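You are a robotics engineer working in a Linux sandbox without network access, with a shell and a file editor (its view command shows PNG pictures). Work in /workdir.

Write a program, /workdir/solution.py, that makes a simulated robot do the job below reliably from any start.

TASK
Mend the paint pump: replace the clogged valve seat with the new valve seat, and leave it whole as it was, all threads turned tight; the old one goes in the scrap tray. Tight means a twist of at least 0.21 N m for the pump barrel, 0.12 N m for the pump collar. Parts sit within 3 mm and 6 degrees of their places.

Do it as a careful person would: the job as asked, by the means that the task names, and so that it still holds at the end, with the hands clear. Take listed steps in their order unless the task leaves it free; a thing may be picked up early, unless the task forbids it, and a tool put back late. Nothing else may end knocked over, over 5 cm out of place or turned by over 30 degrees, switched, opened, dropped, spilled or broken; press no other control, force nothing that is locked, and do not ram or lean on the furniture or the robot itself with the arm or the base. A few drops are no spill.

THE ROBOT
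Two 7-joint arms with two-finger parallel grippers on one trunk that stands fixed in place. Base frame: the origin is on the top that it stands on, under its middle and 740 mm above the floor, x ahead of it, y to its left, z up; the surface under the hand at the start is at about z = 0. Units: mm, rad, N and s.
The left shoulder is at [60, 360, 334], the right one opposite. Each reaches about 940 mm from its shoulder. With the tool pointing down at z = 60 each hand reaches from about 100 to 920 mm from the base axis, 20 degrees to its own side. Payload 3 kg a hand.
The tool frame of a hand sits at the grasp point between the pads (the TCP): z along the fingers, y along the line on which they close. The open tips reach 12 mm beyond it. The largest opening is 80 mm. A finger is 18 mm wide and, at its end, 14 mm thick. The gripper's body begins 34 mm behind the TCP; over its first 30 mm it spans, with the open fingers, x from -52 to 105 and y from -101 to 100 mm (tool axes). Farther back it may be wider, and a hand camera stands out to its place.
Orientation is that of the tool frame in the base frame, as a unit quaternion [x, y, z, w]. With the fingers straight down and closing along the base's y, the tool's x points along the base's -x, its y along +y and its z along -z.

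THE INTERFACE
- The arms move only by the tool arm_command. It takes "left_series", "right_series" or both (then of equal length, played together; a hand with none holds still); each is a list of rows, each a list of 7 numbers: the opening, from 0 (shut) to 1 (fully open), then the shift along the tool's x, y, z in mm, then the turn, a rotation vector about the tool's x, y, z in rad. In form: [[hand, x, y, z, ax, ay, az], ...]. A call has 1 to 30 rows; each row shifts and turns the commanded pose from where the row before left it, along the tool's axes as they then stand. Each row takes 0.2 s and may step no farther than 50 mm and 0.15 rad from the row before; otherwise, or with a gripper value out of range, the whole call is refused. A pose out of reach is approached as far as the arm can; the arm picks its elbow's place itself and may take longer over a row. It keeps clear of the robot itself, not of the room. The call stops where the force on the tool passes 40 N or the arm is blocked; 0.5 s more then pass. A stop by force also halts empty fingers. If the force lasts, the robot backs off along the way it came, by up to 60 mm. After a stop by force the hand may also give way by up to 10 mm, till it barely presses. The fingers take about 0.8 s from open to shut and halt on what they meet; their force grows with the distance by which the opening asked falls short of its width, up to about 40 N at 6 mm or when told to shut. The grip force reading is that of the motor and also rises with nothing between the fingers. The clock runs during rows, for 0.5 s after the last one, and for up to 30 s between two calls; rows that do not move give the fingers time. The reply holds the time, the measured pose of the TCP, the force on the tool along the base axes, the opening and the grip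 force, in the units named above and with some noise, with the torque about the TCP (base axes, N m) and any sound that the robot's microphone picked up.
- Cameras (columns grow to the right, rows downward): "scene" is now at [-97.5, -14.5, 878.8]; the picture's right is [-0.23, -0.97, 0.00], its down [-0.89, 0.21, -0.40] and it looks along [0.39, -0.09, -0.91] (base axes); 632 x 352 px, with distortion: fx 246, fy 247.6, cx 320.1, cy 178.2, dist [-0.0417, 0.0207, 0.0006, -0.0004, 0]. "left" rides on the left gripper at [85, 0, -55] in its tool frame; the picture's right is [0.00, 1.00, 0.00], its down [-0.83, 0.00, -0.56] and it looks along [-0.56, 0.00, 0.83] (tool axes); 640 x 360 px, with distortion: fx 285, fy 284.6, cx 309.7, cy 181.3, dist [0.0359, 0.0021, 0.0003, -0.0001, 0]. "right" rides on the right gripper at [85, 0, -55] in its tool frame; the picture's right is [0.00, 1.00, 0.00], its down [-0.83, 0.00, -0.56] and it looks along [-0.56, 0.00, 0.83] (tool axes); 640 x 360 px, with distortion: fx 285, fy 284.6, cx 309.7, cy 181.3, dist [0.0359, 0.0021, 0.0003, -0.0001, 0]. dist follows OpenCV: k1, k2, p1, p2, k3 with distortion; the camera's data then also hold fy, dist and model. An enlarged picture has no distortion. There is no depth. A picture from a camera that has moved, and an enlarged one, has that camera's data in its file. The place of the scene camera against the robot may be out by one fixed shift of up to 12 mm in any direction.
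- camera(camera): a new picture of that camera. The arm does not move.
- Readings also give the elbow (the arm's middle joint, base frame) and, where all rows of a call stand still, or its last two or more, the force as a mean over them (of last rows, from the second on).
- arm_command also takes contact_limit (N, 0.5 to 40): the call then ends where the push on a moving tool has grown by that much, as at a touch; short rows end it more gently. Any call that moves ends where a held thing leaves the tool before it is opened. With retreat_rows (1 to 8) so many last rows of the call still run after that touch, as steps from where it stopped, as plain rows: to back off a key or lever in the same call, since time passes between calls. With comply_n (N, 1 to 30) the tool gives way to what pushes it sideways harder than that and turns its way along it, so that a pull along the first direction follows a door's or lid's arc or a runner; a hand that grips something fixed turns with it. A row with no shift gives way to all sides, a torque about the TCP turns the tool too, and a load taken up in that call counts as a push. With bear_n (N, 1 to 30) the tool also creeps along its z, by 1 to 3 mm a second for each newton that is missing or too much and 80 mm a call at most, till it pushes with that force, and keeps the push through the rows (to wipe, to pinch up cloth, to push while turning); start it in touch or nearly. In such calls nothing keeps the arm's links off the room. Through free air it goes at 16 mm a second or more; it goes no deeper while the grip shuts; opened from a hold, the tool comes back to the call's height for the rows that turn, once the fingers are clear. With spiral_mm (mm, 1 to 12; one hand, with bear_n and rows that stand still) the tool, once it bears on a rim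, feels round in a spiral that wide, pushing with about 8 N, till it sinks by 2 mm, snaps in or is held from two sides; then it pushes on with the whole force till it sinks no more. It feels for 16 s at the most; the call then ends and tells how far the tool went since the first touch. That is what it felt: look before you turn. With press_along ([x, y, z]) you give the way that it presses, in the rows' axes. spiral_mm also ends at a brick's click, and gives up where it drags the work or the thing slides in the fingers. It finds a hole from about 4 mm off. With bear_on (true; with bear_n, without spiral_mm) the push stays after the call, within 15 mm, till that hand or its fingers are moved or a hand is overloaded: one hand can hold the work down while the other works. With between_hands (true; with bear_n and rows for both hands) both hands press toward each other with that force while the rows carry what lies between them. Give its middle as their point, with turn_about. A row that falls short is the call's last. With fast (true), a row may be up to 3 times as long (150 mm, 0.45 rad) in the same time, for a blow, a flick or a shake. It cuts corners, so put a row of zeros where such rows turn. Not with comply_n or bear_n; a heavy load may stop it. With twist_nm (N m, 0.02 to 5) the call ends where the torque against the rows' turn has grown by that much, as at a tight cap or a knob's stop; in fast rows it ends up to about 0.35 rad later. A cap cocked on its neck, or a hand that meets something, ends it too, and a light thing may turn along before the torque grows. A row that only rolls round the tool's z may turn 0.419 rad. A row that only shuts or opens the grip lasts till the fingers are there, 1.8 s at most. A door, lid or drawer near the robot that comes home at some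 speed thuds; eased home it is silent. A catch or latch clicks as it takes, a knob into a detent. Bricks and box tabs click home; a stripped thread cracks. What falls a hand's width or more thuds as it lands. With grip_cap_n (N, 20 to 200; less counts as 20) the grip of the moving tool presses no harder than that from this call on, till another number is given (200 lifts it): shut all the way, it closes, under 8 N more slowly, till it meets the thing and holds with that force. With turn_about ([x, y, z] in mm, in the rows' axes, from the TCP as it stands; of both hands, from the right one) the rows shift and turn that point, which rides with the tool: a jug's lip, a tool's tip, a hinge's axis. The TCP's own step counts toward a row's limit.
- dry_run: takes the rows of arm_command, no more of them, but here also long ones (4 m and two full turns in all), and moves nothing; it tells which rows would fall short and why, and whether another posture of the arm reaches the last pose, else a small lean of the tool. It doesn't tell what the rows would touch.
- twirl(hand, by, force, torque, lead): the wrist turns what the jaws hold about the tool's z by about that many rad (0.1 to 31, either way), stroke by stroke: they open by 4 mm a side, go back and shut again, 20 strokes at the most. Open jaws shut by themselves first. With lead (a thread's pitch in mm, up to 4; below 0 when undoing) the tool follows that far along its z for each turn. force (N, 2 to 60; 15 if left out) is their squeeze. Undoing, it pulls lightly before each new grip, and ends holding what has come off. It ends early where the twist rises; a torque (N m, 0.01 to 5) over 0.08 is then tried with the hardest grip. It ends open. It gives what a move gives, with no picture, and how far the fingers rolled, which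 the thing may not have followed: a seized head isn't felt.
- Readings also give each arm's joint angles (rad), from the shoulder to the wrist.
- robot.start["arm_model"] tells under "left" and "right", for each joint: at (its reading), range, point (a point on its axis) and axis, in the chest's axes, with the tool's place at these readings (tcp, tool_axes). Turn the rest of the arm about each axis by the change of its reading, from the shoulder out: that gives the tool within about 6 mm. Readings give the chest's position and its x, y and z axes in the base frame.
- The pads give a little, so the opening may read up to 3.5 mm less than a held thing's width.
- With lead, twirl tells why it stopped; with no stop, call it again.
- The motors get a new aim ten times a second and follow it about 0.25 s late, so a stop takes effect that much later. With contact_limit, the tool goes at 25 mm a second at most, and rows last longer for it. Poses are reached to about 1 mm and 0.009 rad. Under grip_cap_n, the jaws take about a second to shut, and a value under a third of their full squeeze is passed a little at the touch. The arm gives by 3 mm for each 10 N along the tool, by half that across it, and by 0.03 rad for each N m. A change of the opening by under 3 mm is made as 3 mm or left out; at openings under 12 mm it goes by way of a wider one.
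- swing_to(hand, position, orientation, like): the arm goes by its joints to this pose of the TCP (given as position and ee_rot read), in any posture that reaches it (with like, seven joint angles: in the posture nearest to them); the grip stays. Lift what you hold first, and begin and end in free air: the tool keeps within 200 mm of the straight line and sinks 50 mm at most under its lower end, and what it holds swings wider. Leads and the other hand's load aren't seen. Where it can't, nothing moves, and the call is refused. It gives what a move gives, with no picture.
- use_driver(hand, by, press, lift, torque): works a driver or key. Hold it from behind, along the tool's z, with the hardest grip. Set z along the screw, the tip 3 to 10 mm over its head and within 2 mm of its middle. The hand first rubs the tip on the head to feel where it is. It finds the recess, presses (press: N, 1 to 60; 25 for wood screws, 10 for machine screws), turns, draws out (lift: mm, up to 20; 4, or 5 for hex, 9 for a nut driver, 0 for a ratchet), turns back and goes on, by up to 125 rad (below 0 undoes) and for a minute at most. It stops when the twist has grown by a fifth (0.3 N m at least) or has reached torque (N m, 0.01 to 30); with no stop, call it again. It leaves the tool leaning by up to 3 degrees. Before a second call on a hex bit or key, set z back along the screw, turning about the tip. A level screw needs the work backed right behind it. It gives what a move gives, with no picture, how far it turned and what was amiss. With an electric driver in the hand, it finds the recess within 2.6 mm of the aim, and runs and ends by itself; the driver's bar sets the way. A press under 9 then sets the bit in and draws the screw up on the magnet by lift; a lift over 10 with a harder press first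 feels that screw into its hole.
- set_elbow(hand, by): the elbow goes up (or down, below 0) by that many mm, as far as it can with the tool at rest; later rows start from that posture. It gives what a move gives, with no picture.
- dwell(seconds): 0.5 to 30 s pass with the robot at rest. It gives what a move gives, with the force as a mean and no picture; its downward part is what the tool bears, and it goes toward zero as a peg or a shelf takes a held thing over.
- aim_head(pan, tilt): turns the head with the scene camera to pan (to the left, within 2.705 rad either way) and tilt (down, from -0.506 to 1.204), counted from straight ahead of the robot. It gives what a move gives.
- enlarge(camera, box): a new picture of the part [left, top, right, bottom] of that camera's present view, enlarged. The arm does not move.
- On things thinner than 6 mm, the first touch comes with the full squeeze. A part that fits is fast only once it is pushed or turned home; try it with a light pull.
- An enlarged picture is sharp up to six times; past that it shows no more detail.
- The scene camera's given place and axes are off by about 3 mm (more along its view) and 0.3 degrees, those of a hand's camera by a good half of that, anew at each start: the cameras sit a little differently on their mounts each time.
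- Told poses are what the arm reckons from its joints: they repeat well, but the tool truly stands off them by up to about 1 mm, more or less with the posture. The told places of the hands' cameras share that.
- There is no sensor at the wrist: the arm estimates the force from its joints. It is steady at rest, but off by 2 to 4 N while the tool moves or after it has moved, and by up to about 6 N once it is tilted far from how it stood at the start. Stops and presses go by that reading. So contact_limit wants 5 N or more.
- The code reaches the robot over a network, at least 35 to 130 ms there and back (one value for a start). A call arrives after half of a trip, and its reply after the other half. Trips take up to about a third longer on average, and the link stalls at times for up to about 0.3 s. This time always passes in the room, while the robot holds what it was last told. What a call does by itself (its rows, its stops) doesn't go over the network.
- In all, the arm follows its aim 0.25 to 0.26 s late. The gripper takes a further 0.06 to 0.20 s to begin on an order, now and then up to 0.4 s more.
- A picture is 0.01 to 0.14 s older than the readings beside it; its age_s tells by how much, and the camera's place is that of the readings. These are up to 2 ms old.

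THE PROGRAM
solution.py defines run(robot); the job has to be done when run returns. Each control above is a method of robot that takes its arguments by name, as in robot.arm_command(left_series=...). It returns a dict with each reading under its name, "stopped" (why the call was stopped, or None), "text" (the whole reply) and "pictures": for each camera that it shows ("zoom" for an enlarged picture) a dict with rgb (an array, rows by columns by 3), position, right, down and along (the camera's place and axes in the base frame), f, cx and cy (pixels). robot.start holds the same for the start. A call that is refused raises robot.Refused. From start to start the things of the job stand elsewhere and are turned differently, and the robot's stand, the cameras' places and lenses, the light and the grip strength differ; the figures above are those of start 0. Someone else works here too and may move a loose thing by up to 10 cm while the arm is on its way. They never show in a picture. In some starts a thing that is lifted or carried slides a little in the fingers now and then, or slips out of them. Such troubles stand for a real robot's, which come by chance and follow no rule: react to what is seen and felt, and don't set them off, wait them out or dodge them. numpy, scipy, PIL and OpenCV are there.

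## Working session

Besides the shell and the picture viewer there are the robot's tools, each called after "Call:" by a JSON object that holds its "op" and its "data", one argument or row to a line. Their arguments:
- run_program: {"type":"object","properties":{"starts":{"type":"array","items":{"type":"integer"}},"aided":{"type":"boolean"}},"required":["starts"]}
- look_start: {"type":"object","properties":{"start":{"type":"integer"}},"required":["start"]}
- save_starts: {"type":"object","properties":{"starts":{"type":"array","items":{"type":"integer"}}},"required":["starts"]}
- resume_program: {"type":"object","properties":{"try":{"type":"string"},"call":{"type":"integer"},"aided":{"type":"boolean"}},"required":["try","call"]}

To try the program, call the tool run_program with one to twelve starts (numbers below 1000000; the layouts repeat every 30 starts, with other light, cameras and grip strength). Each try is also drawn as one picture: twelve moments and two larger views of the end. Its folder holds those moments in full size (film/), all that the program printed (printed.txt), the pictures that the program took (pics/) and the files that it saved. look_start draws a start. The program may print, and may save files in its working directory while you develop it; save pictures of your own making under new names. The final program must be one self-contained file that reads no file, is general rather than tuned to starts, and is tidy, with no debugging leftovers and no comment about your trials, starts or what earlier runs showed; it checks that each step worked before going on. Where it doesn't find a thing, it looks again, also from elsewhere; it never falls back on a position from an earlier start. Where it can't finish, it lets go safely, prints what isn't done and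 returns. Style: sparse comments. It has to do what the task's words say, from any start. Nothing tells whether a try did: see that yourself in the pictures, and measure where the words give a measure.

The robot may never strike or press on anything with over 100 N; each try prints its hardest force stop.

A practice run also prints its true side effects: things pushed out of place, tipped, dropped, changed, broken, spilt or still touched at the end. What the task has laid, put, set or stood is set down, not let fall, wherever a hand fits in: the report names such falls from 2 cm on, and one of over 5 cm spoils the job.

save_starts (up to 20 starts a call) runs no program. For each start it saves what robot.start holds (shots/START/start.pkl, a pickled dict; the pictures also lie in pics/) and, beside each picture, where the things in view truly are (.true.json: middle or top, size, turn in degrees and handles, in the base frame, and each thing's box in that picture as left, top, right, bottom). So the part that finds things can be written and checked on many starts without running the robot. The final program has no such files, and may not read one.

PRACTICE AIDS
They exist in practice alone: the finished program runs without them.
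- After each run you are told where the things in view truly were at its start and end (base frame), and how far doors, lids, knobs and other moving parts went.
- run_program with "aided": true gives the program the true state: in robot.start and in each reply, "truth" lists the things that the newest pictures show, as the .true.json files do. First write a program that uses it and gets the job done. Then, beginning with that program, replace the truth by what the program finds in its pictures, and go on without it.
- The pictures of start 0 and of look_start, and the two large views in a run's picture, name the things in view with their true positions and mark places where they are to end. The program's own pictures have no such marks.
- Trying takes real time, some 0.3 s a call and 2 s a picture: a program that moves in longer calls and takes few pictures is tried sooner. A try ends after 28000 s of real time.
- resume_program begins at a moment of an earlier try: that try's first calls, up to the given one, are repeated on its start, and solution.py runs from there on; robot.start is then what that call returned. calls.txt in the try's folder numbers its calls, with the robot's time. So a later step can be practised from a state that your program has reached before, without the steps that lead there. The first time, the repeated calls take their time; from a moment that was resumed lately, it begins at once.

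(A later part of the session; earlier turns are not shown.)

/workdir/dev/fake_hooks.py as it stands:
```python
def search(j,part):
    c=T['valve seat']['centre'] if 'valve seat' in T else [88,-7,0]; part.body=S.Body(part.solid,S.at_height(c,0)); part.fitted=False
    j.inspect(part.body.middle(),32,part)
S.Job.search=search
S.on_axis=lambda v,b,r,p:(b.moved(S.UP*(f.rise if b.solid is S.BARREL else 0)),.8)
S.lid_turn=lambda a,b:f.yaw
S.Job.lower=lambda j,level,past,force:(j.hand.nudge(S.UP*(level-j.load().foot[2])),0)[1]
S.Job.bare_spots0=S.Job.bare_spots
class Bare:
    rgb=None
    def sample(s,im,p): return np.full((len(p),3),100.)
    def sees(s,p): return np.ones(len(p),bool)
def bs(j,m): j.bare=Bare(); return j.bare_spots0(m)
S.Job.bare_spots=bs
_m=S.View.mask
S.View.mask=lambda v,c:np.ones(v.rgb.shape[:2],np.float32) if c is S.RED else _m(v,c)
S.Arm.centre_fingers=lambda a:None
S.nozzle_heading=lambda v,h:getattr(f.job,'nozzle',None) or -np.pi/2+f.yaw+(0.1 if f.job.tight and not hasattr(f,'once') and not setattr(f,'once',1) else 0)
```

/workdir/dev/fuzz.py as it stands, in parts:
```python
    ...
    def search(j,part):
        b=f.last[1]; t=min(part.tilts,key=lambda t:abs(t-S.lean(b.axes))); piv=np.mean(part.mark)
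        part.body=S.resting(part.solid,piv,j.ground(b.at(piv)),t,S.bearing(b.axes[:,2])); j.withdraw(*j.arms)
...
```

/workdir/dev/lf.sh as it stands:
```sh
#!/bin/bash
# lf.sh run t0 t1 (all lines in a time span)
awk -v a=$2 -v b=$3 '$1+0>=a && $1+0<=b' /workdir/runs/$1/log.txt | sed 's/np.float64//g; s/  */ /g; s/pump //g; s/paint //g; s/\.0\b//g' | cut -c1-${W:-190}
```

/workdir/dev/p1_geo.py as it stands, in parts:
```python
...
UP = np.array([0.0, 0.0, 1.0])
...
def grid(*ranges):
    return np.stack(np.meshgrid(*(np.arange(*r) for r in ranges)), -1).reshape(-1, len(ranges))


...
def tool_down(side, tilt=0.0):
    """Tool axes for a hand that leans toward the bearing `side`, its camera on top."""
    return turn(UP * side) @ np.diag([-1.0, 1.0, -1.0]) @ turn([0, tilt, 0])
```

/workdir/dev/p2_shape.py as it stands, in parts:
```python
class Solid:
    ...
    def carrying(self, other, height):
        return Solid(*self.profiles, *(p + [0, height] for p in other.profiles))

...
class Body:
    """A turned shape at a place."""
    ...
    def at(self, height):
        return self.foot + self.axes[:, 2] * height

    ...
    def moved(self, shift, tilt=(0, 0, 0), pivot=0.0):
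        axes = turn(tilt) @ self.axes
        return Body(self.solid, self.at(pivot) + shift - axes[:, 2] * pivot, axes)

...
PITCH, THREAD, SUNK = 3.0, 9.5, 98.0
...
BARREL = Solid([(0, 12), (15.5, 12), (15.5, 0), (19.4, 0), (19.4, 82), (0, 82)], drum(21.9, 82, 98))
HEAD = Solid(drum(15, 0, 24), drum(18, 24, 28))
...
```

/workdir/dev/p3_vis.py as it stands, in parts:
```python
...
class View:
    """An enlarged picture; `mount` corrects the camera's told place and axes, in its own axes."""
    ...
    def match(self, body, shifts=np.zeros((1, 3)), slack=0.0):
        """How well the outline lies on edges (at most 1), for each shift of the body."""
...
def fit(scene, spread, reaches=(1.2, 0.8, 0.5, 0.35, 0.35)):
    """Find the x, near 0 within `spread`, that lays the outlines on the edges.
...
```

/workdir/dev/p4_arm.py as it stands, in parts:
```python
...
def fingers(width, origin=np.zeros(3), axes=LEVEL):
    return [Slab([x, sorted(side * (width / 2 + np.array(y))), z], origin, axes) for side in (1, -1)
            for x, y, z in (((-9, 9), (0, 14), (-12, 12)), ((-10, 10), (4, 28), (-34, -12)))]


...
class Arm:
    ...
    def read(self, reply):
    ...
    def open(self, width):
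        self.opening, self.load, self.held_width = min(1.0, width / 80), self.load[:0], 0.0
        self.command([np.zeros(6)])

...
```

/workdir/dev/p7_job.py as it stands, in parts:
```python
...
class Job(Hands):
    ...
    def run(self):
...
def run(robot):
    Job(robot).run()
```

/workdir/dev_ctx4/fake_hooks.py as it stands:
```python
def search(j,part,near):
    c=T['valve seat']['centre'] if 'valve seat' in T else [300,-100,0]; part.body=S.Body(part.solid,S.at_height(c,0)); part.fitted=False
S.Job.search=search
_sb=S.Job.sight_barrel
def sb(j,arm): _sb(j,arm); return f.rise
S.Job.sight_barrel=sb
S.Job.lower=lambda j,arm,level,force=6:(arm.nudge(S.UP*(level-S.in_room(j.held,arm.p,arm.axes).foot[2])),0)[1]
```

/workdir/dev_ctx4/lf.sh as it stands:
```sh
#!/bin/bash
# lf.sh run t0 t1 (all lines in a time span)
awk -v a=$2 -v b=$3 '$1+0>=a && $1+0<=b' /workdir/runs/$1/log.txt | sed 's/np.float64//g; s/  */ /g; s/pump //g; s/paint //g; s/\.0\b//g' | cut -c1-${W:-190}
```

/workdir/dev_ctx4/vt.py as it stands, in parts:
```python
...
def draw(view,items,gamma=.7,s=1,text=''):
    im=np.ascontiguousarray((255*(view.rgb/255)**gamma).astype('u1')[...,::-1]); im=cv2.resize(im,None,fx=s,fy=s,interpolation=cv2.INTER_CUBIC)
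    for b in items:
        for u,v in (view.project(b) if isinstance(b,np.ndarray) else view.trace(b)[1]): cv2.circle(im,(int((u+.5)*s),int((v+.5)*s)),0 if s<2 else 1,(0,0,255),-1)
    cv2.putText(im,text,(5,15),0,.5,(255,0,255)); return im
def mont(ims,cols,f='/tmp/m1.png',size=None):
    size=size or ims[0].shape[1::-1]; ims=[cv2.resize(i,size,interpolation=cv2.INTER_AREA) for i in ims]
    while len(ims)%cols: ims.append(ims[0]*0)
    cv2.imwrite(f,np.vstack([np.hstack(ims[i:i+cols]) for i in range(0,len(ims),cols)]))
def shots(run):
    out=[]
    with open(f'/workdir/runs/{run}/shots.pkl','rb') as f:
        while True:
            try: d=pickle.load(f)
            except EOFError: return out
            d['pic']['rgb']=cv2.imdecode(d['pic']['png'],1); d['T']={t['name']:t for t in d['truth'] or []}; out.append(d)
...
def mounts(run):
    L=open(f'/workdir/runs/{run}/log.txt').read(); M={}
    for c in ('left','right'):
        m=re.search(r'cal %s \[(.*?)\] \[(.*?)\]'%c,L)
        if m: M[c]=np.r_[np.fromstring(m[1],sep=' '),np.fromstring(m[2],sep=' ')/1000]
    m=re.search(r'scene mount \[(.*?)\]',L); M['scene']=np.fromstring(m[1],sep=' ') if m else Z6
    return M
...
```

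View /workdir/runs/035_start45/film.png

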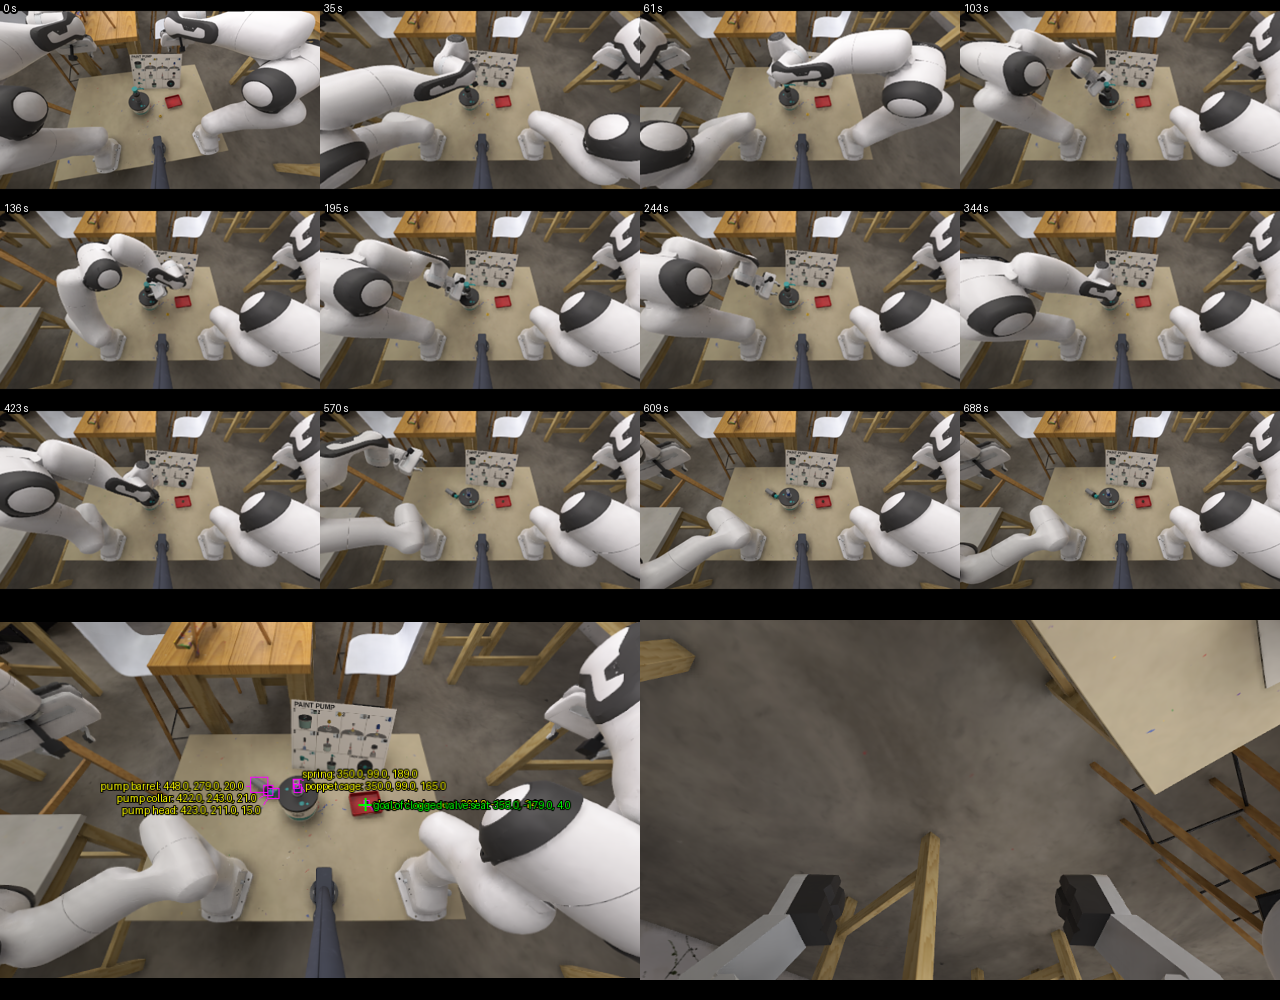

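```bash
cd /workdir && pkill -f fuzz.py; W=200 dev/lf.sh 035_start45 495 600 | head -90
```

```text
 497.3 . l n=18 p=[350.3 99.6 172.8] s=[44.8 -0.7] w=24.1 f=[-2.6 -0.5 1.6] tz=-0.24 q3=-0.37 {'contact_limit': 7} ["stopped in row 18 (left hand): the force on the tool changed by as much as was aske
 497.3 insert cage -0.2 [ 0.49 -0.4 146.96]
 498.2 . l n=1 p=[350.3 99.6 172.7] s=[44.8 -0.8] w=39.2 f=[-2.4 -0.5 1.1] tz=-0.24 q3=-0.37 
 500.4 . l n=8 p=[349.6 99.6 252.5] s=[44.8 -0.7] w=39.2 f=[-2.7 -1.4 0.1] tz=-0.08 q3=-0.31 
 500.4 shot 53 left after cage
 500.4 tub [349.86 100.96] 0.84 []
 500.4 stack spring [ 0.39 0.41 -0.5 ] 1 0.77 []
 500.4 stack cage [ 0.32 -0.26 -0.13] 0 0.84 []
 504.8 . l n=11 p=[363.6 177.3 200.1] s=[80.1 64.8] w=39.2 f=[-0.6 -2.6 1.1] tz=-0.06 q3=-1.35 
 504.8 shot 54 left stack
 504.8 tub [350.15 100.95] 0.84 []
 509.2 . l n=11 p=[455.8 315.4 101.7] s=[78.4 65.3] w=39.2 f=[-1.9 -1.9 1.6] tz=0.15 q3=-2.11 
 509.2 PLAN barrel l [78. 65.]
 511.3 . l n=1 p=[455.6 315.4 102.1] s=[78.3 65. ] w=58.1 f=[-1.5 -1.7 0.9] tz=0.08 q3=-2.11 
 511.3 shot 55 left parked
 511.3 parked [441.01 241.7 0. ] 0.79 []
 511.3 nozzle -92.23973391638911
 514.3 . l n=6 p=[441.2 244.1 68.5] s=[78.4 65.1] w=58.1 f=[-0.8 -0.4 0.9] tz=-0.13 q3=-2.13 
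 517.1 . l n=1 p=[441.3 244.3 68.6] s=[78.3 65. ] w=37.4 f=[-0.6 -0.5 1.1] tz=-0.13 q3=-2.13 
 517.1 shot 56 left cap
 517.1 cap [-0.06 0.89 0.47] 0.95 []
 519.7 . l n=3 p=[441.1 244.1 80.7] s=[78.3 65. ] w=37.4 f=[-1.7 -1.8 -1.4] tz=-0.15 q3=-2.09 
 520.9 . l n=3 p=[441.1 244.1 108.5] s=[78.4 65. ] w=37.4 f=[-2.9 -1.6 -1.9] tz=0.02 q3=-2.01 
 524 . l n=12 p=[351.4 103.6 296.5] s=[79.8 65.1] w=37.1 f=[-1.9 -2.8 -0.8] tz=0.03 q3=-0.96 
 524 shot 57 left cap
 524 cap [-3.74 0.54 0.91] 0.45 []
 524 TROUBLE the barrel has shifted in the fingers ['mend:1909', 'put_on_barrel:1814']
 529 . l n=3 p=[351.1 103.6 316.6] s=[79.9 65. ] w=37.1 f=[-1.2 -0.9 -1.8] tz=-0.16 q3=-0.89 {'contact_limit': 20} 
 534.1 . l n=18 p=[300.8 630.3 449.4] s=[45.2 -0.1] w=37.1 f=[-1.8 -1.3 -0.5] tz=-0.02 q3=-0.78 
 534.1 shot 58 scene wide
 534.1 shot 59 scene wide
 534.1 shot 60 scene wide
 534.1 shot 61 scene wide
 534.1 leaflet (array([526., -57., 0.]), (-0.14499999999999963)) tray (array([ 360. , -180.75, 0. ]), (1.7))
 534.1 PLAN parking [440. 240.] 80
 545.3 . l n=17 p=[438.6 243. 112.3] s=[79.8 64.7] w=37.1 f=[-2.2 -1.7 0. ] tz=0.13 q3=-1.95 
 545.3 shot 62 left cap
 545.3 cap [-3.84 0.1 0.73] 0.43 []
 548.2 . l n=4 p=[440.2 242. 84. ] s=[80.1 65.2] w=37.1 f=[-1.8 -1.2 0.2] tz=0.08 q3=-2.03 
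 550.5 . l n=29 p=[440.4 242.4 72.7] s=[80.1 65.2] w=37.1 f=[-1.9 -2.4 2.8] tz=-0.01 q3=-2.06 {'contact_limit': 5} ["stopped in row 9 (left hand): the force on the tool changed by as much as was asked
 551.6 . l n=22 p=[440.4 242.5 72.6] s=[80.1 65.2] w=37.1 f=[-1.6 -2.2 3.2] tz=-0.01 q3=-2.06 {'contact_limit': 5} ["stopped in row 2 (left hand): the force on the tool changed by as much as was asked
 551.6 set down barrel 3.9
 552.5 . l n=1 p=[440.4 242.4 72.4] s=[80.1 65.2] w=58.1 f=[-1.6 -2.3 1.6] tz=-0.02 q3=-2.06 
 554.3 . l n=6 p=[452.3 313.9 105.7] s=[80.3 65.1] w=58.1 f=[-1. -1.1 0.5] tz=-0.07 q3=-2.00 
 554.3 shot 63 left parked
 554.3 parked [446.85 252.26 0. ] 0.29 []
 554.3 TROUBLE the barrel is not where it was ['empty_hand:1942', 'park:1753', 'sight_parked:1158']
 561.6 . l n=9 p=[466. 390. 141.9] s=[80.3 65.1] w=58.1 f=[-2.8 -2.4 0.7] tz=0.04 q3=-1.96 {'contact_limit': 20} 
 569.8 . l n=19 p=[465.9 390.4 330.1] s=[80.3 65.1] w=58.1 f=[-0.4 -1.6 -2.3] tz=-0.11 q3=-1.45 {'contact_limit': 20} 
 572.5 . l n=10 p=[301.1 631.2 449.7] s=[44.5 0.1] w=58.1 f=[0.2 0. 0.7] tz=-0.1 q3=-0.80 
 572.5 shot 64 scene wide
 572.5 shot 65 scene wide
 572.5 shot 66 scene wide
 572.5 shot 67 scene wide
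 572.5 leaflet (array([526. , -57.5, 0. ]), (-0.1449999999999996)) tray (array([ 360. , -180.75, 0. ]), (1.7))
 572.5 shot 68 scene wide
 572.5 barrel on the tub 0.12154627424493425
 572.5 shot 69 scene wide
 572.5 shot 70 scene search barrel
 572.5 identify barrel [406.77 223.04 0. ] [(90, (0.71)), (90, (0.71)), (90, (0.09)), (0, (0.03))]
 585.2 . l n=15 p=[403.4 251.5 167.9] s=[30.3 -0.2] w=58.1 f=[-0.9 -0.6 1.4] tz=-0.15 q3=-1.09 
 587 . l n=1 p=[401.8 250.8 169.2] s=[30.2 -0.3] w=58.1 f=[-0.9 -0.8 0.3] tz=-0.21 q3=-1.08 
 587 shot 71 left inspect barrel
 587 identify barrel [404.57 221.3 0. ] [(90, (0.64)), (90, (0.61)), (90, (0.33)), (90, (0.33))]
 587 found barrel [445.34 278.12 21.9 ] 90 0.64 []
 587 parked [474.65 317.38 21.9 ] 0.64 []
 592.1 . l n=7 p=[324.4 83.6 279.6] s=[30.3 -0.1] w=58.1 f=[1. 0. 1.2] tz=-0.09 q3=-0.69 
 592.1 shot 72 left stock
 592.1 tub [350.08 101. ] 0.84 []
 592.1 stack spring [ 0.55 0.19 -0.22] 1 0.8 []
 592.1 stack cage [ 0.49 -0.31 -0.29] 0 0.89 []
 592.1 PLAN strokes l [ 80. 150.]
 592.1 TROUBLE the barrel cannot be reached ['mend:1899', 'move_barrel:1795']
```

```bash
cd /workdir && cat dev/vt.py; grep -h "   cap" runs/035_*/log.txt runs/034*/log.txt | cut -c1-70 | head -50
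```

```text
import os,pickle,glob,json,sys,time
exec(''.join(open(f'/workdir/dev/{n}.py').read() for n in ('p1_geo','p2_shape','p3_vis','p4_arm','p5_find') if os.path.exists(f'/workdir/dev/{n}.py')))
np.set_printoptions(precision=2,suppress=True,linewidth=200)
Z6=np.zeros(6)
def loadpic(f):
    c=json.load(open(f[:-3]+'json')); c['rgb']=cv2.imread(f)[...,::-1]; return c
def draw(view,items,gamma=.7,s=1,text=''):
    im=np.ascontiguousarray((255*(view.rgb/255)**gamma).astype('u1')[...,::-1]); im=cv2.resize(im,None,fx=s,fy=s,interpolation=cv2.INTER_CUBIC)
    for b in items:
        for u,v in (view.project(b) if isinstance(b,np.ndarray) else view.trace(b)[1]): cv2.circle(im,(int((u+.5)*s),int((v+.5)*s)),0 if s<2 else 1,(0,0,255),-1)
    cv2.putText(im,text,(5,15),0,.5,(255,0,255)); return im
def mont(ims,cols,f='/tmp/m1.png',size=None):
    size=size or ims[0].shape[1::-1]; ims=[cv2.resize(i,size,interpolation=cv2.INTER_AREA) for i in ims]
    while len(ims)%cols: ims.append(ims[0]*0)
    cv2.imwrite(f,np.vstack([np.hstack(ims[i:i+cols]) for i in range(0,len(ims),cols)]))
def shots(run):
    out=[]
    with open(f'/workdir/runs/{run}/shots.pkl','rb') as f:
        while True:
            try: d=pickle.load(f)
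            except EOFError: return out
            d['pic']['rgb']=cv2.imdecode(d['pic']['png'],1); d['T']={t['name']:t for t in d['truth'] or []}; out.append(d)
def audit(pairs,reach=0.8,name=''):
    """per rim / flank residuals (mm): dr, dz"""
    D={}
    for view,b in pairs:
        local,px,n=view.trace(b)
        if not len(local): continue
        r=np.hypot(local[:,0],local[:,1]); rims={tuple(v) for v in np.vstack(b.solid.profiles).round(3)}
        sc=np.array([view.scale(p) for p in local@b.axes.T+b.foot]); off,w=view.edges(px,n,np.clip(reach*np.median(sc),2,14))
        J=[((view.project((local+d*.01)@b.axes.T+b.foot)-px)*n).sum(1)*100 for d in (local*[1,1,0]/r[:,None],UP)]
        for i in range(len(local)):
            k=(round(r[i],3),round(local[i,2],3))
            if k not in rims: k=('flank',int(np.searchsorted(np.unique(np.vstack(b.solid.profiles)[:,1]),local[i,2])),round(r[i]))
            D.setdefault(k,[]).append((J[0][i]/sc[i],J[1][i]/sc[i],off[i]/sc[i],w[i]))
    print(name)
    for k in sorted(D,key=lambda k:(k[0]=='flank',k[1])):
        a=np.array(D[k]); x=np.zeros(2)
        if len(a)<15: continue
        for it in range(20):
            w=a[:,3]/(1+((a[:,2]-a[:,:2]@x)/(.5 if it<8 else .15))**2)**2; x=np.linalg.solve(a[:,:2].T*w@a[:,:2]+.3*np.eye(2),a[:,:2].T*w@a[:,2])
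        e=a[:,2]-a[:,:2]@x; print('  ',*k,f'n={len(a)} trust={a[:,3].mean():.2f} dr={x[0]:.2f} dz={x[1]:.2f} inl={(a[:,3]*(abs(e)<.2)).sum()/a[:,3].sum():.2f}')
import re
def mounts(run):
    L=open(f'/workdir/runs/{run}/log.txt').read(); M={}
    for c in ('left','right'):
        m=re.search(r'cal %s \[(.*?)\] \[(.*?)\]'%c,L)
        if m: M[c]=np.r_[np.fromstring(m[1],sep=' '),np.fromstring(m[2],sep=' ')/1000]
    m=re.search(r'scene mount \[(.*?)\]',L); M['scene']=np.fromstring(m[1],sep=' ') if m else Z6
    return M
def toolof(view,n,cam):
    st=pickle.load(open(f'/workdir/shots/{n}/start.pkl','rb')); v0=View(st['pictures'][cam]); R=Rotation.from_quat(st[cam+'_ee_rot']).as_matrix()
    A=view.told_axes@(R.T@v0.told_axes).T; return view.told-A@(R.T@(v0.told-st[cam+'_position'])),A
def crop(view,items,point,r=22,out=420,text='',col=(0,0,255)):
    c=view.project(point); k=out/(2*r*view.scale(point)); Mx=np.array([[k,0,out/2-k*c[0]],[0,k,out/2-k*c[1]]])
    im=cv2.warpAffine(np.ascontiguousarray((255*(view.rgb/255)**.65).astype('u1')[...,::-1]),Mx,(out,out),flags=cv2.INTER_CUBIC)
    for b,cc in zip(items,(col,(0,255,0),(255,255,0))):
        for u,v in (view.project(b) if isinstance(b,np.ndarray) else view.trace(b)[1])@Mx[:,:2].T+Mx[:,2]: cv2.circle(im,(int(round(u)),int(round(v))),1,cc,-1)
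    cv2.putText(im,text,(5,15),0,.45,(255,0,255)); return im
def finger_plane(view,p,A,w):
    face=np.c_[np.full(1,0),np.zeros((1,2))]
    ys,zs=np.meshgrid(np.arange(3,17,.2)+w/2,np.arange(-2,11,1.0)); pts=np.stack([9+0*ys,ys,zs],-1)
    g=view.soft.mean(2); ds=np.arange(-5,5,.05); sc=[]
    if not view.shows(view.project(p+(pts*[1,-1,1]).reshape(-1,3)@A.T)).all(): return None
    for d in ds:
        a,b=(np.diff(view.sample(g,p+(pts*[1,k,1]+[0,d,0])@A.T),axis=1) for k in (1,-1))
        sc.append((a*b).sum()/np.sqrt((a*a).sum()*(b*b).sum()))
    return round(ds[np.argmax(sc)],2),round(max(sc),2)
 299.9    cap [ 1.61 -1.54  1.03] 0.91 []
 550.0    cap [-0.22 -0.22  0.86] 0.92 []
 557.0    cap [-0.34  0.29  0.82] 0.93 []
 296.3    cap [ 2.13 -0.15  0.08] 0.94 []
 533.2    cap [0.84 0.92 0.85] 0.92 []
 540.1    cap [0.76 0.98 0.61] 0.91 []
 325.0    cap [-0.23 -1.07  0.54] 0.93 []
 575.1    cap [-0.14 -0.77  0.62] 0.93 []
 583.6    cap [0.34 0.22 0.46] 0.91 []
 323.0    cap [-0.88 -0.33  0.67] 0.92 []
 545.2    cap [-0.23  0.34  0.7 ] 0.93 []
 552.3    cap [-0.55  0.94  0.61] 0.92 []
 309.7    cap [1.13 0.4  1.23] 0.93 []
 608.7    cap [ 0.31 -0.31  1.13] 0.93 []
 616.0    cap [ 0.48 -0.35  1.17] 0.93 []
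 295.8    cap [ 1.32 -1.11  1.04] 0.91 []
 495.8    cap [-0.98  0.19  1.17] 0.91 []
 502.9    cap [-0.65  0.54  1.14] 0.9 []
 408.9    cap [-1.55  0.    0.73] 0.93 []
 702.3    cap [1.18 1.58 1.24] 0.93 []
 709.5    cap [0.84 1.28 1.34] 0.91 []
 293.6    cap [ 1.42 -0.58  1.17] 0.93 []
 517.1    cap [-0.06  0.89  0.47] 0.95 []
 524.0    cap [-3.74  0.54  0.91] 0.45 []
 545.3    cap [-3.84  0.1   0.73] 0.43 []
 309.5    cap [0.33 2.38 1.3 ] 0.9 []
 607.9    cap [0.01 1.29 1.15] 0.93 []
 615.7    cap [-0.66  0.85  1.03] 0.91 []
 298.1    cap [ 0.99 -0.87  0.06] 0.93 []
 552.0    cap [0.42 0.35 1.17] 0.9 []
 559.3    cap [0.73 0.08 1.5 ] 0.91 []
 294.1    cap [-0.31  1.51  1.02] 0.96 []
 593.1    cap [0.66 0.11 0.67] 0.96 []
 600.0    cap [ 0.56 -0.23  0.27] 0.93 []
 289.6    cap [-0.07  0.44  0.97] 0.92 []
 513.5    cap [-0.03 -2.02  0.59] 0.93 []
 520.6    cap [ 0.34 -1.41  0.54] 0.91 []
 287.7    cap [ 1.36 -0.34  1.18] 0.92 []
 509.7    cap [0.15 1.68 0.76] 0.92 []
 516.7    cap [0.41 1.64 0.99] 0.92 []
```

```bash
cd /workdir && rm -f /tmp/m1.png && python3 - <<'E'
exec(open('dev/vt.py').read())
S=shots('035_start45')
ims=[]
for k in (55,56,57,62,63,71):
    p=S[k]['pic']; print(k,p['rgb'].shape,p['f'],p['cx'],p['cy'])
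    im=np.ascontiguousarray((255*(p['rgb']/255)**.7).astype('u1')[...,::-1]); cv2.putText(im,f"{k} {S[k]['tag']}",(5,20),0,.6,(255,0,255)); ims.append(im)
mont(ims,3,size=(520,int(520*ims[0].shape[0]/ims[0].shape[1])))
E
```

```text
55 (358, 640, 3) 321.5 319.0 201.9
56 (358, 640, 3) 287.4 316.7 180.5
57 (358, 640, 3) 287.4 316.7 180.5
62 (358, 640, 3) 287.4 316.7 180.5
63 (358, 640, 3) 328.5 322.1 201.9
71 (358, 640, 3) 466.1 319.3 181.3
```

View /tmp/m1.png

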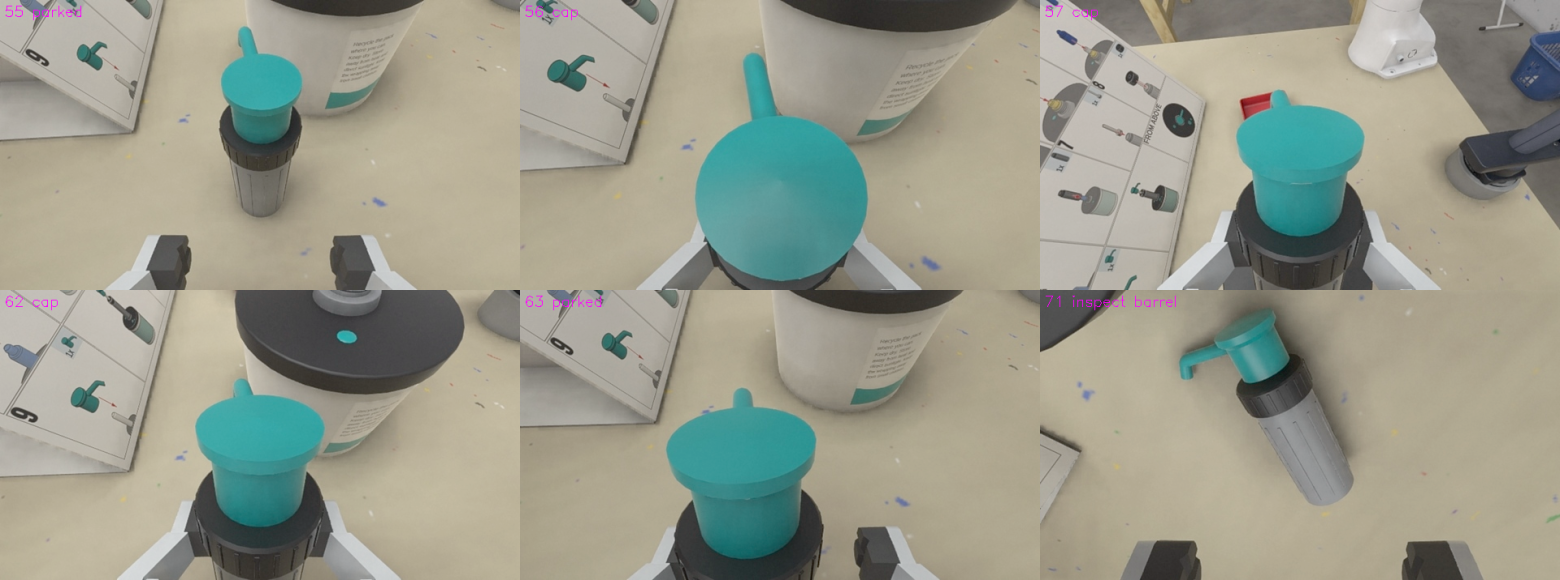

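```bash
cd /workdir && cat dev/p1_geo.py dev/p2_shape.py dev/p3_vis.py
```

```text
"""Mend the paint pump: swap the clogged valve seat for the new one.

The barrel comes off with collar, plunger and head still on it. The small parts wait on the
tub's lid while the seat is changed. Lengths are in mm, angles in rad, in the base frame.
"""
from contextlib import suppress
from itertools import chain, islice, product

import cv2
import numpy as np
from scipy.spatial.transform import Rotation

UP = np.array([0.0, 0.0, 1.0])
LEVEL = np.eye(3)
TAU = 2 * np.pi


class Failed(Exception):
    """A step did not work."""


def norm(v):
    return float(np.linalg.norm(v))


def unit(v):
    return np.asarray(v, float) / norm(v)


def wrap(angle):
    return (angle + np.pi) % TAU - np.pi


def bearing(v):
    return float(np.arctan2(v[1], v[0]))


def toward(angle):
    return np.array([np.cos(angle), np.sin(angle), 0.0])


def at_height(p, z):
    return np.array([p[0], p[1], z], float)


def turn(vector):
    angle = norm(vector)
    if angle < 1e-12:
        return LEVEL
    x, y, z = np.asarray(vector) / angle
    k = np.array([[0, -z, y], [z, 0, -x], [-y, x, 0]])
    return LEVEL + np.sin(angle) * k + (1 - np.cos(angle)) * k @ k


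def turn_vector(rotation):
    return Rotation.from_matrix(rotation).as_rotvec()


def lean(axes):
    return float(np.arccos(np.clip(axes[2, 2], -1, 1)))


def grid(*ranges):
    return np.stack(np.meshgrid(*(np.arange(*r) for r in ranges)), -1).reshape(-1, len(ranges))


def disc(radius, step):
    points = step * grid(*[(-int(radius / step), int(radius / step) + 1)] * 2, (0.0, 1))
    return points[np.linalg.norm(points, axis=1) <= radius]


def ring(count):
    return np.array([toward(a) for a in np.arange(count) * TAU / count])


def tool_down(side, tilt=0.0):
    """Tool axes for a hand that leans toward the bearing `side`, its camera on top."""
    return turn(UP * side) @ np.diag([-1.0, 1.0, -1.0]) @ turn([0, tilt, 0])


class Solid:
    """A turned shape, from closed (radius, height) profiles that run upward on the outside."""
    GRAIN = 4

    def __init__(self, *profiles):
        self.profiles = [np.array(p, float) for p in profiles]
        self.radius, self.height = np.vstack(self.profiles).max(0)
        size = (np.array([self.height, self.radius]) * self.GRAIN + 6).astype(int)
        body = np.zeros(size, np.uint8)
        for p in self.profiles:
            cv2.fillPoly(body, [np.round((p + [0, 0.5]) * self.GRAIN).astype(np.int32)], 1)
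        self.body = cv2.erode(body, np.ones((3, 3), np.uint8)) > 0
        rims = []
        for r, z in np.unique(np.vstack(self.profiles), axis=0):
            a = np.linspace(0, TAU, int(min(5 * r, 100 + r)), endpoint=False)
            c, s = np.cos(a), np.sin(a)
            rims.append(np.c_[r * c, r * s, z + 0 * a, -s, c, 0 * a])
        self.rims = np.vstack(rims)

    def carrying(self, other, height):
        return Solid(*self.profiles, *(p + [0, height] for p in other.profiles))

    def hides(self, points, eye):
        rays = eye - points
        far = np.linalg.norm(rays, axis=1)[:, None]
        rays = rays / far
        span = np.hypot(self.radius, self.height / 2)
        middle = ((UP * self.height / 2 - points) * rays).sum(1)[:, None]
        first, last = np.clip(middle - span, 0.6, far), np.clip(middle + span, 0.6, far)
        p = points[:, None] + rays[:, None] * (first + np.linspace(0, 1, 44) ** 1.6 * (last - first))[..., None]
        rows = np.clip((p[..., 2] + 0.5) * self.GRAIN + 0.5, 0, self.body.shape[0] - 1).astype(int)
        cols = np.minimum(np.hypot(p[..., 0], p[..., 1]) * self.GRAIN + 0.5, self.body.shape[1] - 1)
        return self.body[rows, cols.astype(int)].any(1)

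    def outline(self, eye):
        """Points and directions of the rims and flanks that show from `eye`, in the shape's axes."""
        lines = [self.rims]
        for p in self.profiles:
            for (r0, z0), (r1, z1) in zip(p, p[1:]):
                if z1 - z0 < 2:
                    continue
                c = (r0 + (r1 - r0) / (z1 - z0) * (eye[2] - z0)) / max(norm(eye[:2]), 1e-6)
                t = np.linspace(0.1, 0.9, int(min(z1 - z0, 40)))[:, None]
                for side in (1, -1) if abs(c) < 1 else ():
                    out = toward(bearing(eye) + side * np.arccos(c))
                    a, b = out * r0 + UP * z0, out * r1 + UP * z1
                    lines.append(np.c_[a + t * (b - a), np.tile(unit(b - a), (len(t), 1))])
        lines = np.vstack(lines)
        lines = lines[~self.hides(lines[:, :3], eye)]
        return lines[:, :3], lines[:, 3:]


def beyond(sides):
    """Signed distance from a box, given the distances past each pair of its faces."""
    return np.linalg.norm(np.maximum(sides, 0), axis=-1) + np.minimum(sides.max(-1), 0)


class Body:
    """A turned shape at a place."""

    def __init__(self, solid, foot, axes=LEVEL):
        self.solid, self.foot, self.axes = solid, np.array(foot, float), axes

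    def at(self, height):
        return self.foot + self.axes[:, 2] * height

    def middle(self):
        return self.at(self.solid.height / 2)

    def upright(self):
        return lean(self.axes) < 0.4

    def moved(self, shift, tilt=(0, 0, 0), pivot=0.0):
        axes = turn(tilt) @ self.axes
        return Body(self.solid, self.at(pivot) + shift - axes[:, 2] * pivot, axes)

    def skin(self):
        return self.solid.rims[::4, :3] @ self.axes.T + self.foot

    def hides(self, points, eye):
        return self.solid.hides((points - self.foot) @ self.axes, (eye - self.foot) @ self.axes)

    def gap(self, points):
        p = (points - self.foot) @ self.axes
        r, z = np.hypot(p[:, 0], p[:, 1]), p[:, 2]
        return np.min([beyond(np.c_[r - q[:, 0].max(), np.maximum(z - q[:, 1].max(), q[:, 1].min() - z)])
                       for q in self.solid.profiles], 0)


def resting(solid, pivot, point, tilt, heading):
    """A body that lies on `point` with the height `pivot` of its axis over it, its top tilted toward `heading`."""
    axes = turn(UP * heading) @ turn([0, tilt, 0])
    lowest = (np.vstack(solid.profiles) @ [-np.sin(tilt), np.cos(tilt)]).min()
    return Body(solid, at_height(point - axes[:, 2] * pivot, point[2] - lowest), axes)


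class Slab:
    """A box, from its extents along its own axes."""

    def __init__(self, extents, origin=np.zeros(3), axes=LEVEL):
        self.extents, self.origin, self.axes = np.array(extents, float), origin, axes
        self.middle, self.half = origin + axes @ self.extents.mean(1), np.ptp(self.extents, axis=1) / 2

    def gap(self, points):
        return beyond(np.abs((points - self.middle) @ self.axes) - self.half)

    def hides(self, points, eye):
        start, rays = (points - self.middle) @ self.axes, (eye - points) @ self.axes + 1e-9
        a, b = (-self.half - start) / rays, (self.half - start) / rays
        return np.maximum(np.minimum(a, b).max(1), 0) < np.minimum(np.maximum(a, b).min(1), 1)

    def skin(self, step):
        lines = [np.linspace(-1, 1, int(np.ceil(2 * h / step)) + 1) for h in self.half]
        grid = np.stack(np.meshgrid(*lines), -1).reshape(-1, 3)
        return self.middle + grid[np.abs(grid).max(1) == 1] * self.half @ self.axes.T


class Balls:
    def __init__(self, centres, radii):
        self.centres, self.radii = centres, radii

    def gap(self, points):
        return (np.linalg.norm(points[:, None] - self.centres, axis=2) - self.radii).min(1)


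def drum(radius, low, high):
    return [(0, low), (radius, low), (radius, high), (0, high)]


LID, BOSS, NECK, TRAY_FLOOR = 124.0, 132.0, 144.0, 4.0
PITCH, THREAD, SUNK = 3.0, 9.5, 98.0
TUB = Solid([(0, 106), (78.7, 106), (78.7, 123.3), (0, 124)],
            [(0, 124), (22.8, 124), (21.9, 132), (0, 132)],
            [(8.5, 132), (15.4, 132), (15.4, 142.2), (13.2, 144), (8.5, 144)])
POT = Solid(drum(77, 0, 106))
SEAT = Solid([(5.5, 0), (7.2, 0), (8.1, 1), (8.1, 8), (12.4, 8), (12.4, 11), (9.2, 11), (9.2, 19), (8.3, 20),
              (5.5, 20)])
POPPET = Solid([(0, 0), (4.1, 0), (5.2, 1), (5.2, 6), (7.7, 6), (7.7, 16), (6, 18), (0, 18)])
CAGE = Solid([(0, 23), (9.7, 23), (9.7, 0), (12.45, 0), (12.45, 25.5), (11.1, 27), (0, 27)],
             [(0, 27), (6.9, 27), (6.9, 33), (5.35, 35), (0, 35)])
SPRING = Solid([(8.3, 0), (10, 0), (10, 30), (8.3, 30)])
BARREL = Solid([(0, 12), (15.5, 12), (15.5, 0), (19.4, 0), (19.4, 82), (0, 82)], drum(21.9, 82, 98))
HEAD = Solid(drum(15, 0, 24), drum(18, 24, 28))
BASE = Solid(drum(100, 0, 420))
STAND = [Body(Solid(drum(55, 0, 85)), np.zeros(3)), Slab([(-110, 75), (-29, 29), (85, 112)])]
MAST, TABLE = Body(Solid(drum(36, 112, 800)), np.zeros(3)), Slab([(-900, 2000), (-2000, 2000), (-100, 0)])


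# hue, its spread, least saturation
YELLOW, BROWN, BLUE, TEAL, RED = (51, 14, 0.5), (31, 14, 0.42), (222, 20, 0.35), (180, 22, 0.33), (356, 16, 0.35)


class View:
    """An enlarged picture; `mount` corrects the camera's told place and axes, in its own axes."""

    def __init__(self, picture, mount=np.zeros(6), balance=np.ones(3)):
        self.rgb, self.balance = np.asarray(picture['rgb'], np.float32), balance
        self.f, self.centre = picture['f'], np.array([picture['cx'], picture['cy']])
        self.told = np.array(picture['position'], float)
        u, _, vt = np.linalg.svd(np.array([picture[k] for k in ('right', 'down', 'along')], float).T)
        self.told_axes = u @ vt
        self.size = np.array(self.rgb.shape[1::-1])
        self.soft = cv2.GaussianBlur(np.sqrt(self.rgb + 12), (0, 0), 1.0)
        self.fields, self.blockers = {}, []
        self.remount(mount)

    def remount(self, mount):
        self.eye = self.told + self.told_axes @ mount[:3]
        self.axes = self.told_axes @ turn(mount[3:])
        return self

    def project(self, points):
        p = (points - self.eye) @ self.axes
        return self.centre + self.f * p[..., :2] / np.maximum(p[..., 2:], 1.0)

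    def on_level(self, pixels, z):
        xy = (np.asarray(pixels, float) - self.centre) / self.f
        rays = np.concatenate([xy, np.ones_like(xy[..., :1])], -1) @ self.axes.T
        return self.eye + rays * (z - self.eye[2]) / np.minimum(rays[..., 2:], -1e-3)

    def scale(self, point):
        return self.f / max((point - self.eye) @ self.axes[:, 2], 1.0)

    def shows(self, pixels, margin=2):
        return ((pixels > margin) & (pixels < self.size - 1 - margin)).all(-1)

    def mask(self, colour):
        hue, spread, least = colour
        rgb = cv2.GaussianBlur(self.rgb, (0, 0), 0.7) * np.float32(self.balance / 255)
        h, s, v = cv2.split(cv2.cvtColor(rgb, cv2.COLOR_RGB2HSV))
        return ((np.abs((h - hue + 180) % 360 - 180) < spread) & (s > least) & (v > 0.08)).astype(np.float32)

    def contrast(self, size):
        """Mask of what is much lighter or darker than the `size` pixels round it."""
        light = self.rgb.mean(2)
        around = cv2.medianBlur(light.astype(np.uint8), 2 * int(np.clip(size / 2, 3, 60)) + 1)
        odd = np.abs(np.log((cv2.GaussianBlur(light, (0, 0), 0.7) + 10) / (around + 10.0))) > 0.2
        return cv2.GaussianBlur(np.float32(odd), (0, 0), size / 30) > 0.3

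    def sample(self, image, points):
        return pick(image, self.project(points))

    def field(self, blur):
        """Direction of the edges as a doubled angle, of length near 1 on a clear edge."""
        blur = max(1.0, 2 ** (round(2 * np.log2(blur)) / 2))
        if blur not in self.fields:
            image = cv2.GaussianBlur(self.soft, (0, 0), 0.6 * blur)
            gx, gy = cv2.Sobel(image, -1, 1, 0), cv2.Sobel(image, -1, 0, 1)
            xx, yy, xy = (gx * gx).sum(2), (gy * gy).sum(2), (gx * gy).sum(2)
            floor = 6 * np.median(xx + yy) + 0.6 / blur ** 2
            self.fields[blur] = np.dstack([xx - yy, 2 * xy]) / (xx + yy + floor)[..., None]
        return self.fields[blur]

    def sees(self, points, but=None):
        seen = self.shows(self.project(points)) & ((points - self.eye) @ self.axes[:, 2] > 5)
        for blocker in self.blockers:
            if getattr(blocker, 'solid', self) is not but:
                seen &= ~blocker.hides(points, self.eye)
        return seen

    def trace(self, body):
        """The visible outline: points in the body's axes, their pixels and the normals there."""
        local, along = body.solid.outline((self.eye - body.foot) @ body.axes)
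        points = local @ body.axes.T + body.foot
        pixels = self.project(points)
        d = self.project(points + 0.05 * along @ body.axes.T) - pixels
        normals = d[:, ::-1] * [1, -1] / (np.linalg.norm(d, axis=1)[:, None] + 1e-9)
        keep = self.sees(points, body.solid)
        return local[keep], pixels[keep], normals[keep]

    def match(self, body, shifts=np.zeros((1, 3)), slack=0.0):
        """How well the outline lies on edges (at most 1), for each shift of the body."""
        local, _, normals = self.trace(body)
        if len(local) < 20:
            return np.zeros(len(shifts))
        every = 1 + len(local) * len(shifts) // 250000
        points = (local @ body.axes.T + body.foot)[::every]
        blur = slack * self.scale(points.mean(0))
        return self.agreement(self.project(points + shifts[:, None]), normals[::every], blur).mean(1)

    def agreement(self, pixels, normals, blur):
        x, y = np.moveaxis(normals, -1, 0)
        return (pick(self.field(max(1.0, blur)), pixels) * np.stack([x * x - y * y, 2 * x * y], -1)).sum(-1)

    def edges(self, pixels, normals, reach):
        """Offset of the nearest clear edge along each normal, and how far it can be trusted."""
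        t = np.arange(-np.ceil(reach) - 2, np.ceil(reach) + 2.1, 0.5)
        along = normals[:, ::-1] * [1, -1]
        line = pixels[:, None] + normals[:, None] * t[:, None]
        line = sum(pick(self.soft, line + k * along[:, None]) for k in (-1.5, 0, 1.5)) / 3
        rise = np.linalg.norm(line[:, 4:] - line[:, :-4], axis=2)
        t = t[2:-2]
        peak = (rise[:, 1:-1] >= rise[:, :-2]) & (rise[:, 1:-1] > rise[:, 2:])
        merit = peak * np.sqrt(rise[:, 1:-1]) * np.exp(-(t[1:-1] / reach) ** 2)
        i, k = np.arange(len(pixels)), merit.argmax(1) + 1
        a, b, c = rise[i, k - 1], rise[i, k], rise[i, k + 1]
        offset = t[k] + 0.25 * np.clip((c - a) / np.maximum(2 * b - a - c, 1e-6), -1, 1)
        return offset, peak.any(1) * b ** 2 / (b ** 2 + 0.5 ** 2)


def pick(image, pixels):
    flat = pixels.reshape(-1, 2).astype(np.float32)
    padded = np.pad(flat, ((0, -len(flat) % 256), (0, 0))).reshape(-1, 256, 2)
    values = cv2.remap(image, padded, None, cv2.INTER_LINEAR)
    return values.reshape(-1, *image.shape[2:])[:len(flat)].reshape(pixels.shape[:-1] + image.shape[2:])


def fit(scene, spread, reaches=(1.2, 0.8, 0.5, 0.35, 0.35)):
    """Find the x, near 0 within `spread`, that lays the outlines on the edges.

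    scene(x) yields pairs of a view and a body.
    """
    spread = np.array(spread, float)
    x = np.zeros(len(spread))
    for reach in reaches:
        traces, gaps, trust = [], [], []
        for view, body in scene(x):
            local, pixels, normals = view.trace(body)
            traces.append((local, pixels, normals))
            if len(local):
                span = np.clip(reach * view.scale(body.at(local[:, 2].mean())), 1.5, 14)
                offset, weight = view.edges(pixels, normals, span)
                gaps.append(offset)
                trust.append(np.c_[weight, np.full(len(local), 0.35 * span)])
        if not gaps:
            break
        gaps, (weight, width) = np.concatenate(gaps), np.vstack(trust).T
        slope = np.array([np.concatenate([
            ((view.project(local @ body.axes.T + body.foot) - pixels) * normals).sum(1)
            for (view, body), (local, pixels, normals) in zip(scene(x + d), traces)])
            for d in np.diag(spread) * 0.01]).T * 100
        step = np.zeros(len(x))
        for k in range(6):
            w = 0.3 * weight / width ** 2 / (1 + ((gaps - slope @ step) / (width * (1 + (k < 2)))) ** 2) ** 2
            step = np.linalg.solve(slope.T * w @ slope + np.eye(len(x)), slope.T * w @ gaps - x / spread)
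        x = x + step * spread
    return x


def place(view, body, radius):
    """The body at its best level shift within `radius`, and how well it matches there."""
    while radius > 0.8:
        step = max(0.35, radius / 14)
        shifts = disc(radius, step)
        body = body.moved(shifts[view.match(body, shifts, slack=0.6 * step).argmax()])
        radius = 2 * step
    body = body.moved([*fit(lambda x: [(view, body.moved([*x, 0]))], [1, 1], (0.7, 0.45, 0.35)), 0])
    return body, view.match(body)[0]


def on_axis(view, body, rises, play):
    """The body at the best of the rises along its axis, with `play` to the sides, and how well it matches."""
    body = body.moved(UP * rises[view.match(body, rises[:, None] * UP, 0.5).argmax()])

    def posed(x):
        return body.moved(x[:3], [*x[3:], 0])

    body = posed(fit(lambda x: [(view, posed(x))], [play, play, 2, play / 20, play / 20]))
    return body, view.match(body)[0]


class Camera:
    def __init__(self, robot, name):
        self.robot, self.name, self.frame = robot, name, None
        self.mount, self.balance = np.zeros(6), np.ones(3)

    def take_frame(self, origin=np.zeros(3), axes=LEVEL):
        """A plain picture tells where points, given from this origin in these axes, fall in the view."""
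        picture = dict(self.robot.camera(camera=self.name)['pictures'][self.name])
        picture['position'] = np.array(picture['position']) - origin
        for key in ('position', 'right', 'down', 'along'):
            picture[key] = np.array(picture[key]) @ axes
        self.frame = View(picture)

    def enlarge(self, point, radius):
        size = self.frame.size
        half = size * np.clip(radius * self.frame.scale(point) / size[1], 1 / 12, 0.5)
        middle = np.clip(self.frame.project(point), half, size - half)
        reply = self.robot.enlarge(camera=self.name, box=[int(round(v)) for v in (*(middle - half), *(middle + half))])
        LOG.shot(self.name, reply)  # debug
        return View(reply['pictures']['zoom'], self.mount, self.balance)

    def set_white(self, views, tub):
        """Take the colour cast from the grey lid."""
        points = tub.at(LID) + disc(72, 4)
        grey = np.median(np.vstack([view.sample(view.rgb, points)[view.sees(points)] for view in views]), 0) + 1
        self.balance = grey.mean() / grey
        LOG('white', self.name, self.balance)  # debug
        for view in views:
            view.balance = self.balance
```

```bash
cd /workdir && rm -f /tmp/m1.png && cat > /tmp/sw.py <<'E'
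exec(open('/workdir/dev/vt.py').read())
PUMP=BARREL.carrying(HEAD,SUNK)
def capviews(run):
    n=int(run.split('start')[1]); S=shots(run); M=mounts(run); L=open(f'/workdir/runs/{run}/log.txt').read().split('\n')
    off={c:float(re.search(r'fingers %s (\S+)'%c,'\n'.join(L))[1]) for c in ('left','right')}
    for k,s in enumerate(S):
        if s['tag']!='cap' or s['cam']=='scene': continue
        i=next(i for i,l in enumerate(L) if f'shot {k} ' in l)
        l=next(l for l in L[i::-1] if re.search(r'\. %s n='%s['cam'][0],l))
        p=np.fromstring(re.search(r'p=\[(.*?)\]',l)[1],sep=' '); a=np.radians(np.fromstring(re.search(r's=\[(.*?)\]',l)[1],sep=' ')); w=float(re.search(r'w=(\S+)',l)[1])
        v=View(s['pic'],M[s['cam']]); A=tool_down(*a); v.blockers=fingers(w-2,p,A)
        yield k,v,p,A,a
def est(view,known,across):
    ahead=np.cross(across,UP)
    shifts=grid((-6,6.1,1.5),(-15,9.1,1.5))@[ahead,UP]; tries=[]
    for sw in np.arange(-.72,.73,.04):
        b=known.moved([0,0,0],across*sw,67); sc=view.match(b,shifts,1.0); tries.append((sc.max(),sw,b.moved(shifts[sc.argmax()])))
    tries.sort(key=lambda t:-t[0]); out=[]
    for _,sw,first in tries[:4]:
        posed=lambda x:first.moved(x[:3]@[ahead,UP,across],across*x[3],67)
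        x=fit(lambda x:[(view,posed(x))],[1,2,1,.04],(1.5,1.2,.8,.5,.35)); b=posed(x); out.append((view.match(b)[0],sw+x[3],b))
    return out
if __name__=='__main__':
  ims=[]
  for k,v,p,A,a in capviews('035_start45'):
    known=Body(PUMP,p+3*A[:,2]-UP*67); t=time.time()
    o=est(v,known,A[:,1]); print(k,round(time.time()-t,1),[(round(s,2),round(np.degrees(sw),1),((b.at(67)-known.at(67))@np.c_[np.cross(A[:,1],UP),UP,A[:,1]]).round(1)) for s,sw,b in o])
    ims.append(draw(v,[max(o,key=lambda t:t[0])[2]]))
  mont(ims,2)
E
python3 /tmp/sw.py
```

```text
26 0.3 [(np.float64(0.87), np.float64(6.8), array([-4.1,  0.9,  0.2])), (np.float64(0.92), np.float64(1.2), array([0.9, 0.9, 0.2])), (np.float64(0.87), np.float64(4.7), array([-2.4,  0.7,  0.3])), (np.float64(0.87), np.float64(8.6), array([-5.8,  1. ,  0.2]))]
56 0.3 [(np.float64(0.93), np.float64(0.8), array([-0.7,  0. ,  0.6])), (np.float64(0.67), np.float64(6.9), array([-5.7,  0.5,  0.6])), (np.float64(0.86), np.float64(2.9), array([-2.8, -0.2,  0.7])), (np.float64(0.93), np.float64(1.0), array([-0.9,  0. ,  0.6]))]
57 0.3 [(np.float64(0.72), np.float64(-25.8), array([ 6.4, -2.7, -0.3])), (np.float64(0.71), np.float64(-25.7), array([ 6.3, -2.7, -0.3])), (np.float64(0.5), np.float64(-19.6), array([ 2.7, -4.1, -0.3])), (np.float64(0.52), np.float64(-19.3), array([ 2.3, -4.3, -0.3]))]
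62 0.3 [(np.float64(0.72), np.float64(-25.5), array([ 5.9, -2.7,  0.2])), (np.float64(0.72), np.float64(-25.4), array([ 5.8, -2.8,  0.2])), (np.float64(0.52), np.float64(-20.3), array([ 3.2, -3.9,  0.2])), (np.float64(0.72), np.float64(-25.5), array([ 5.9, -2.8,  0.2]))]
```

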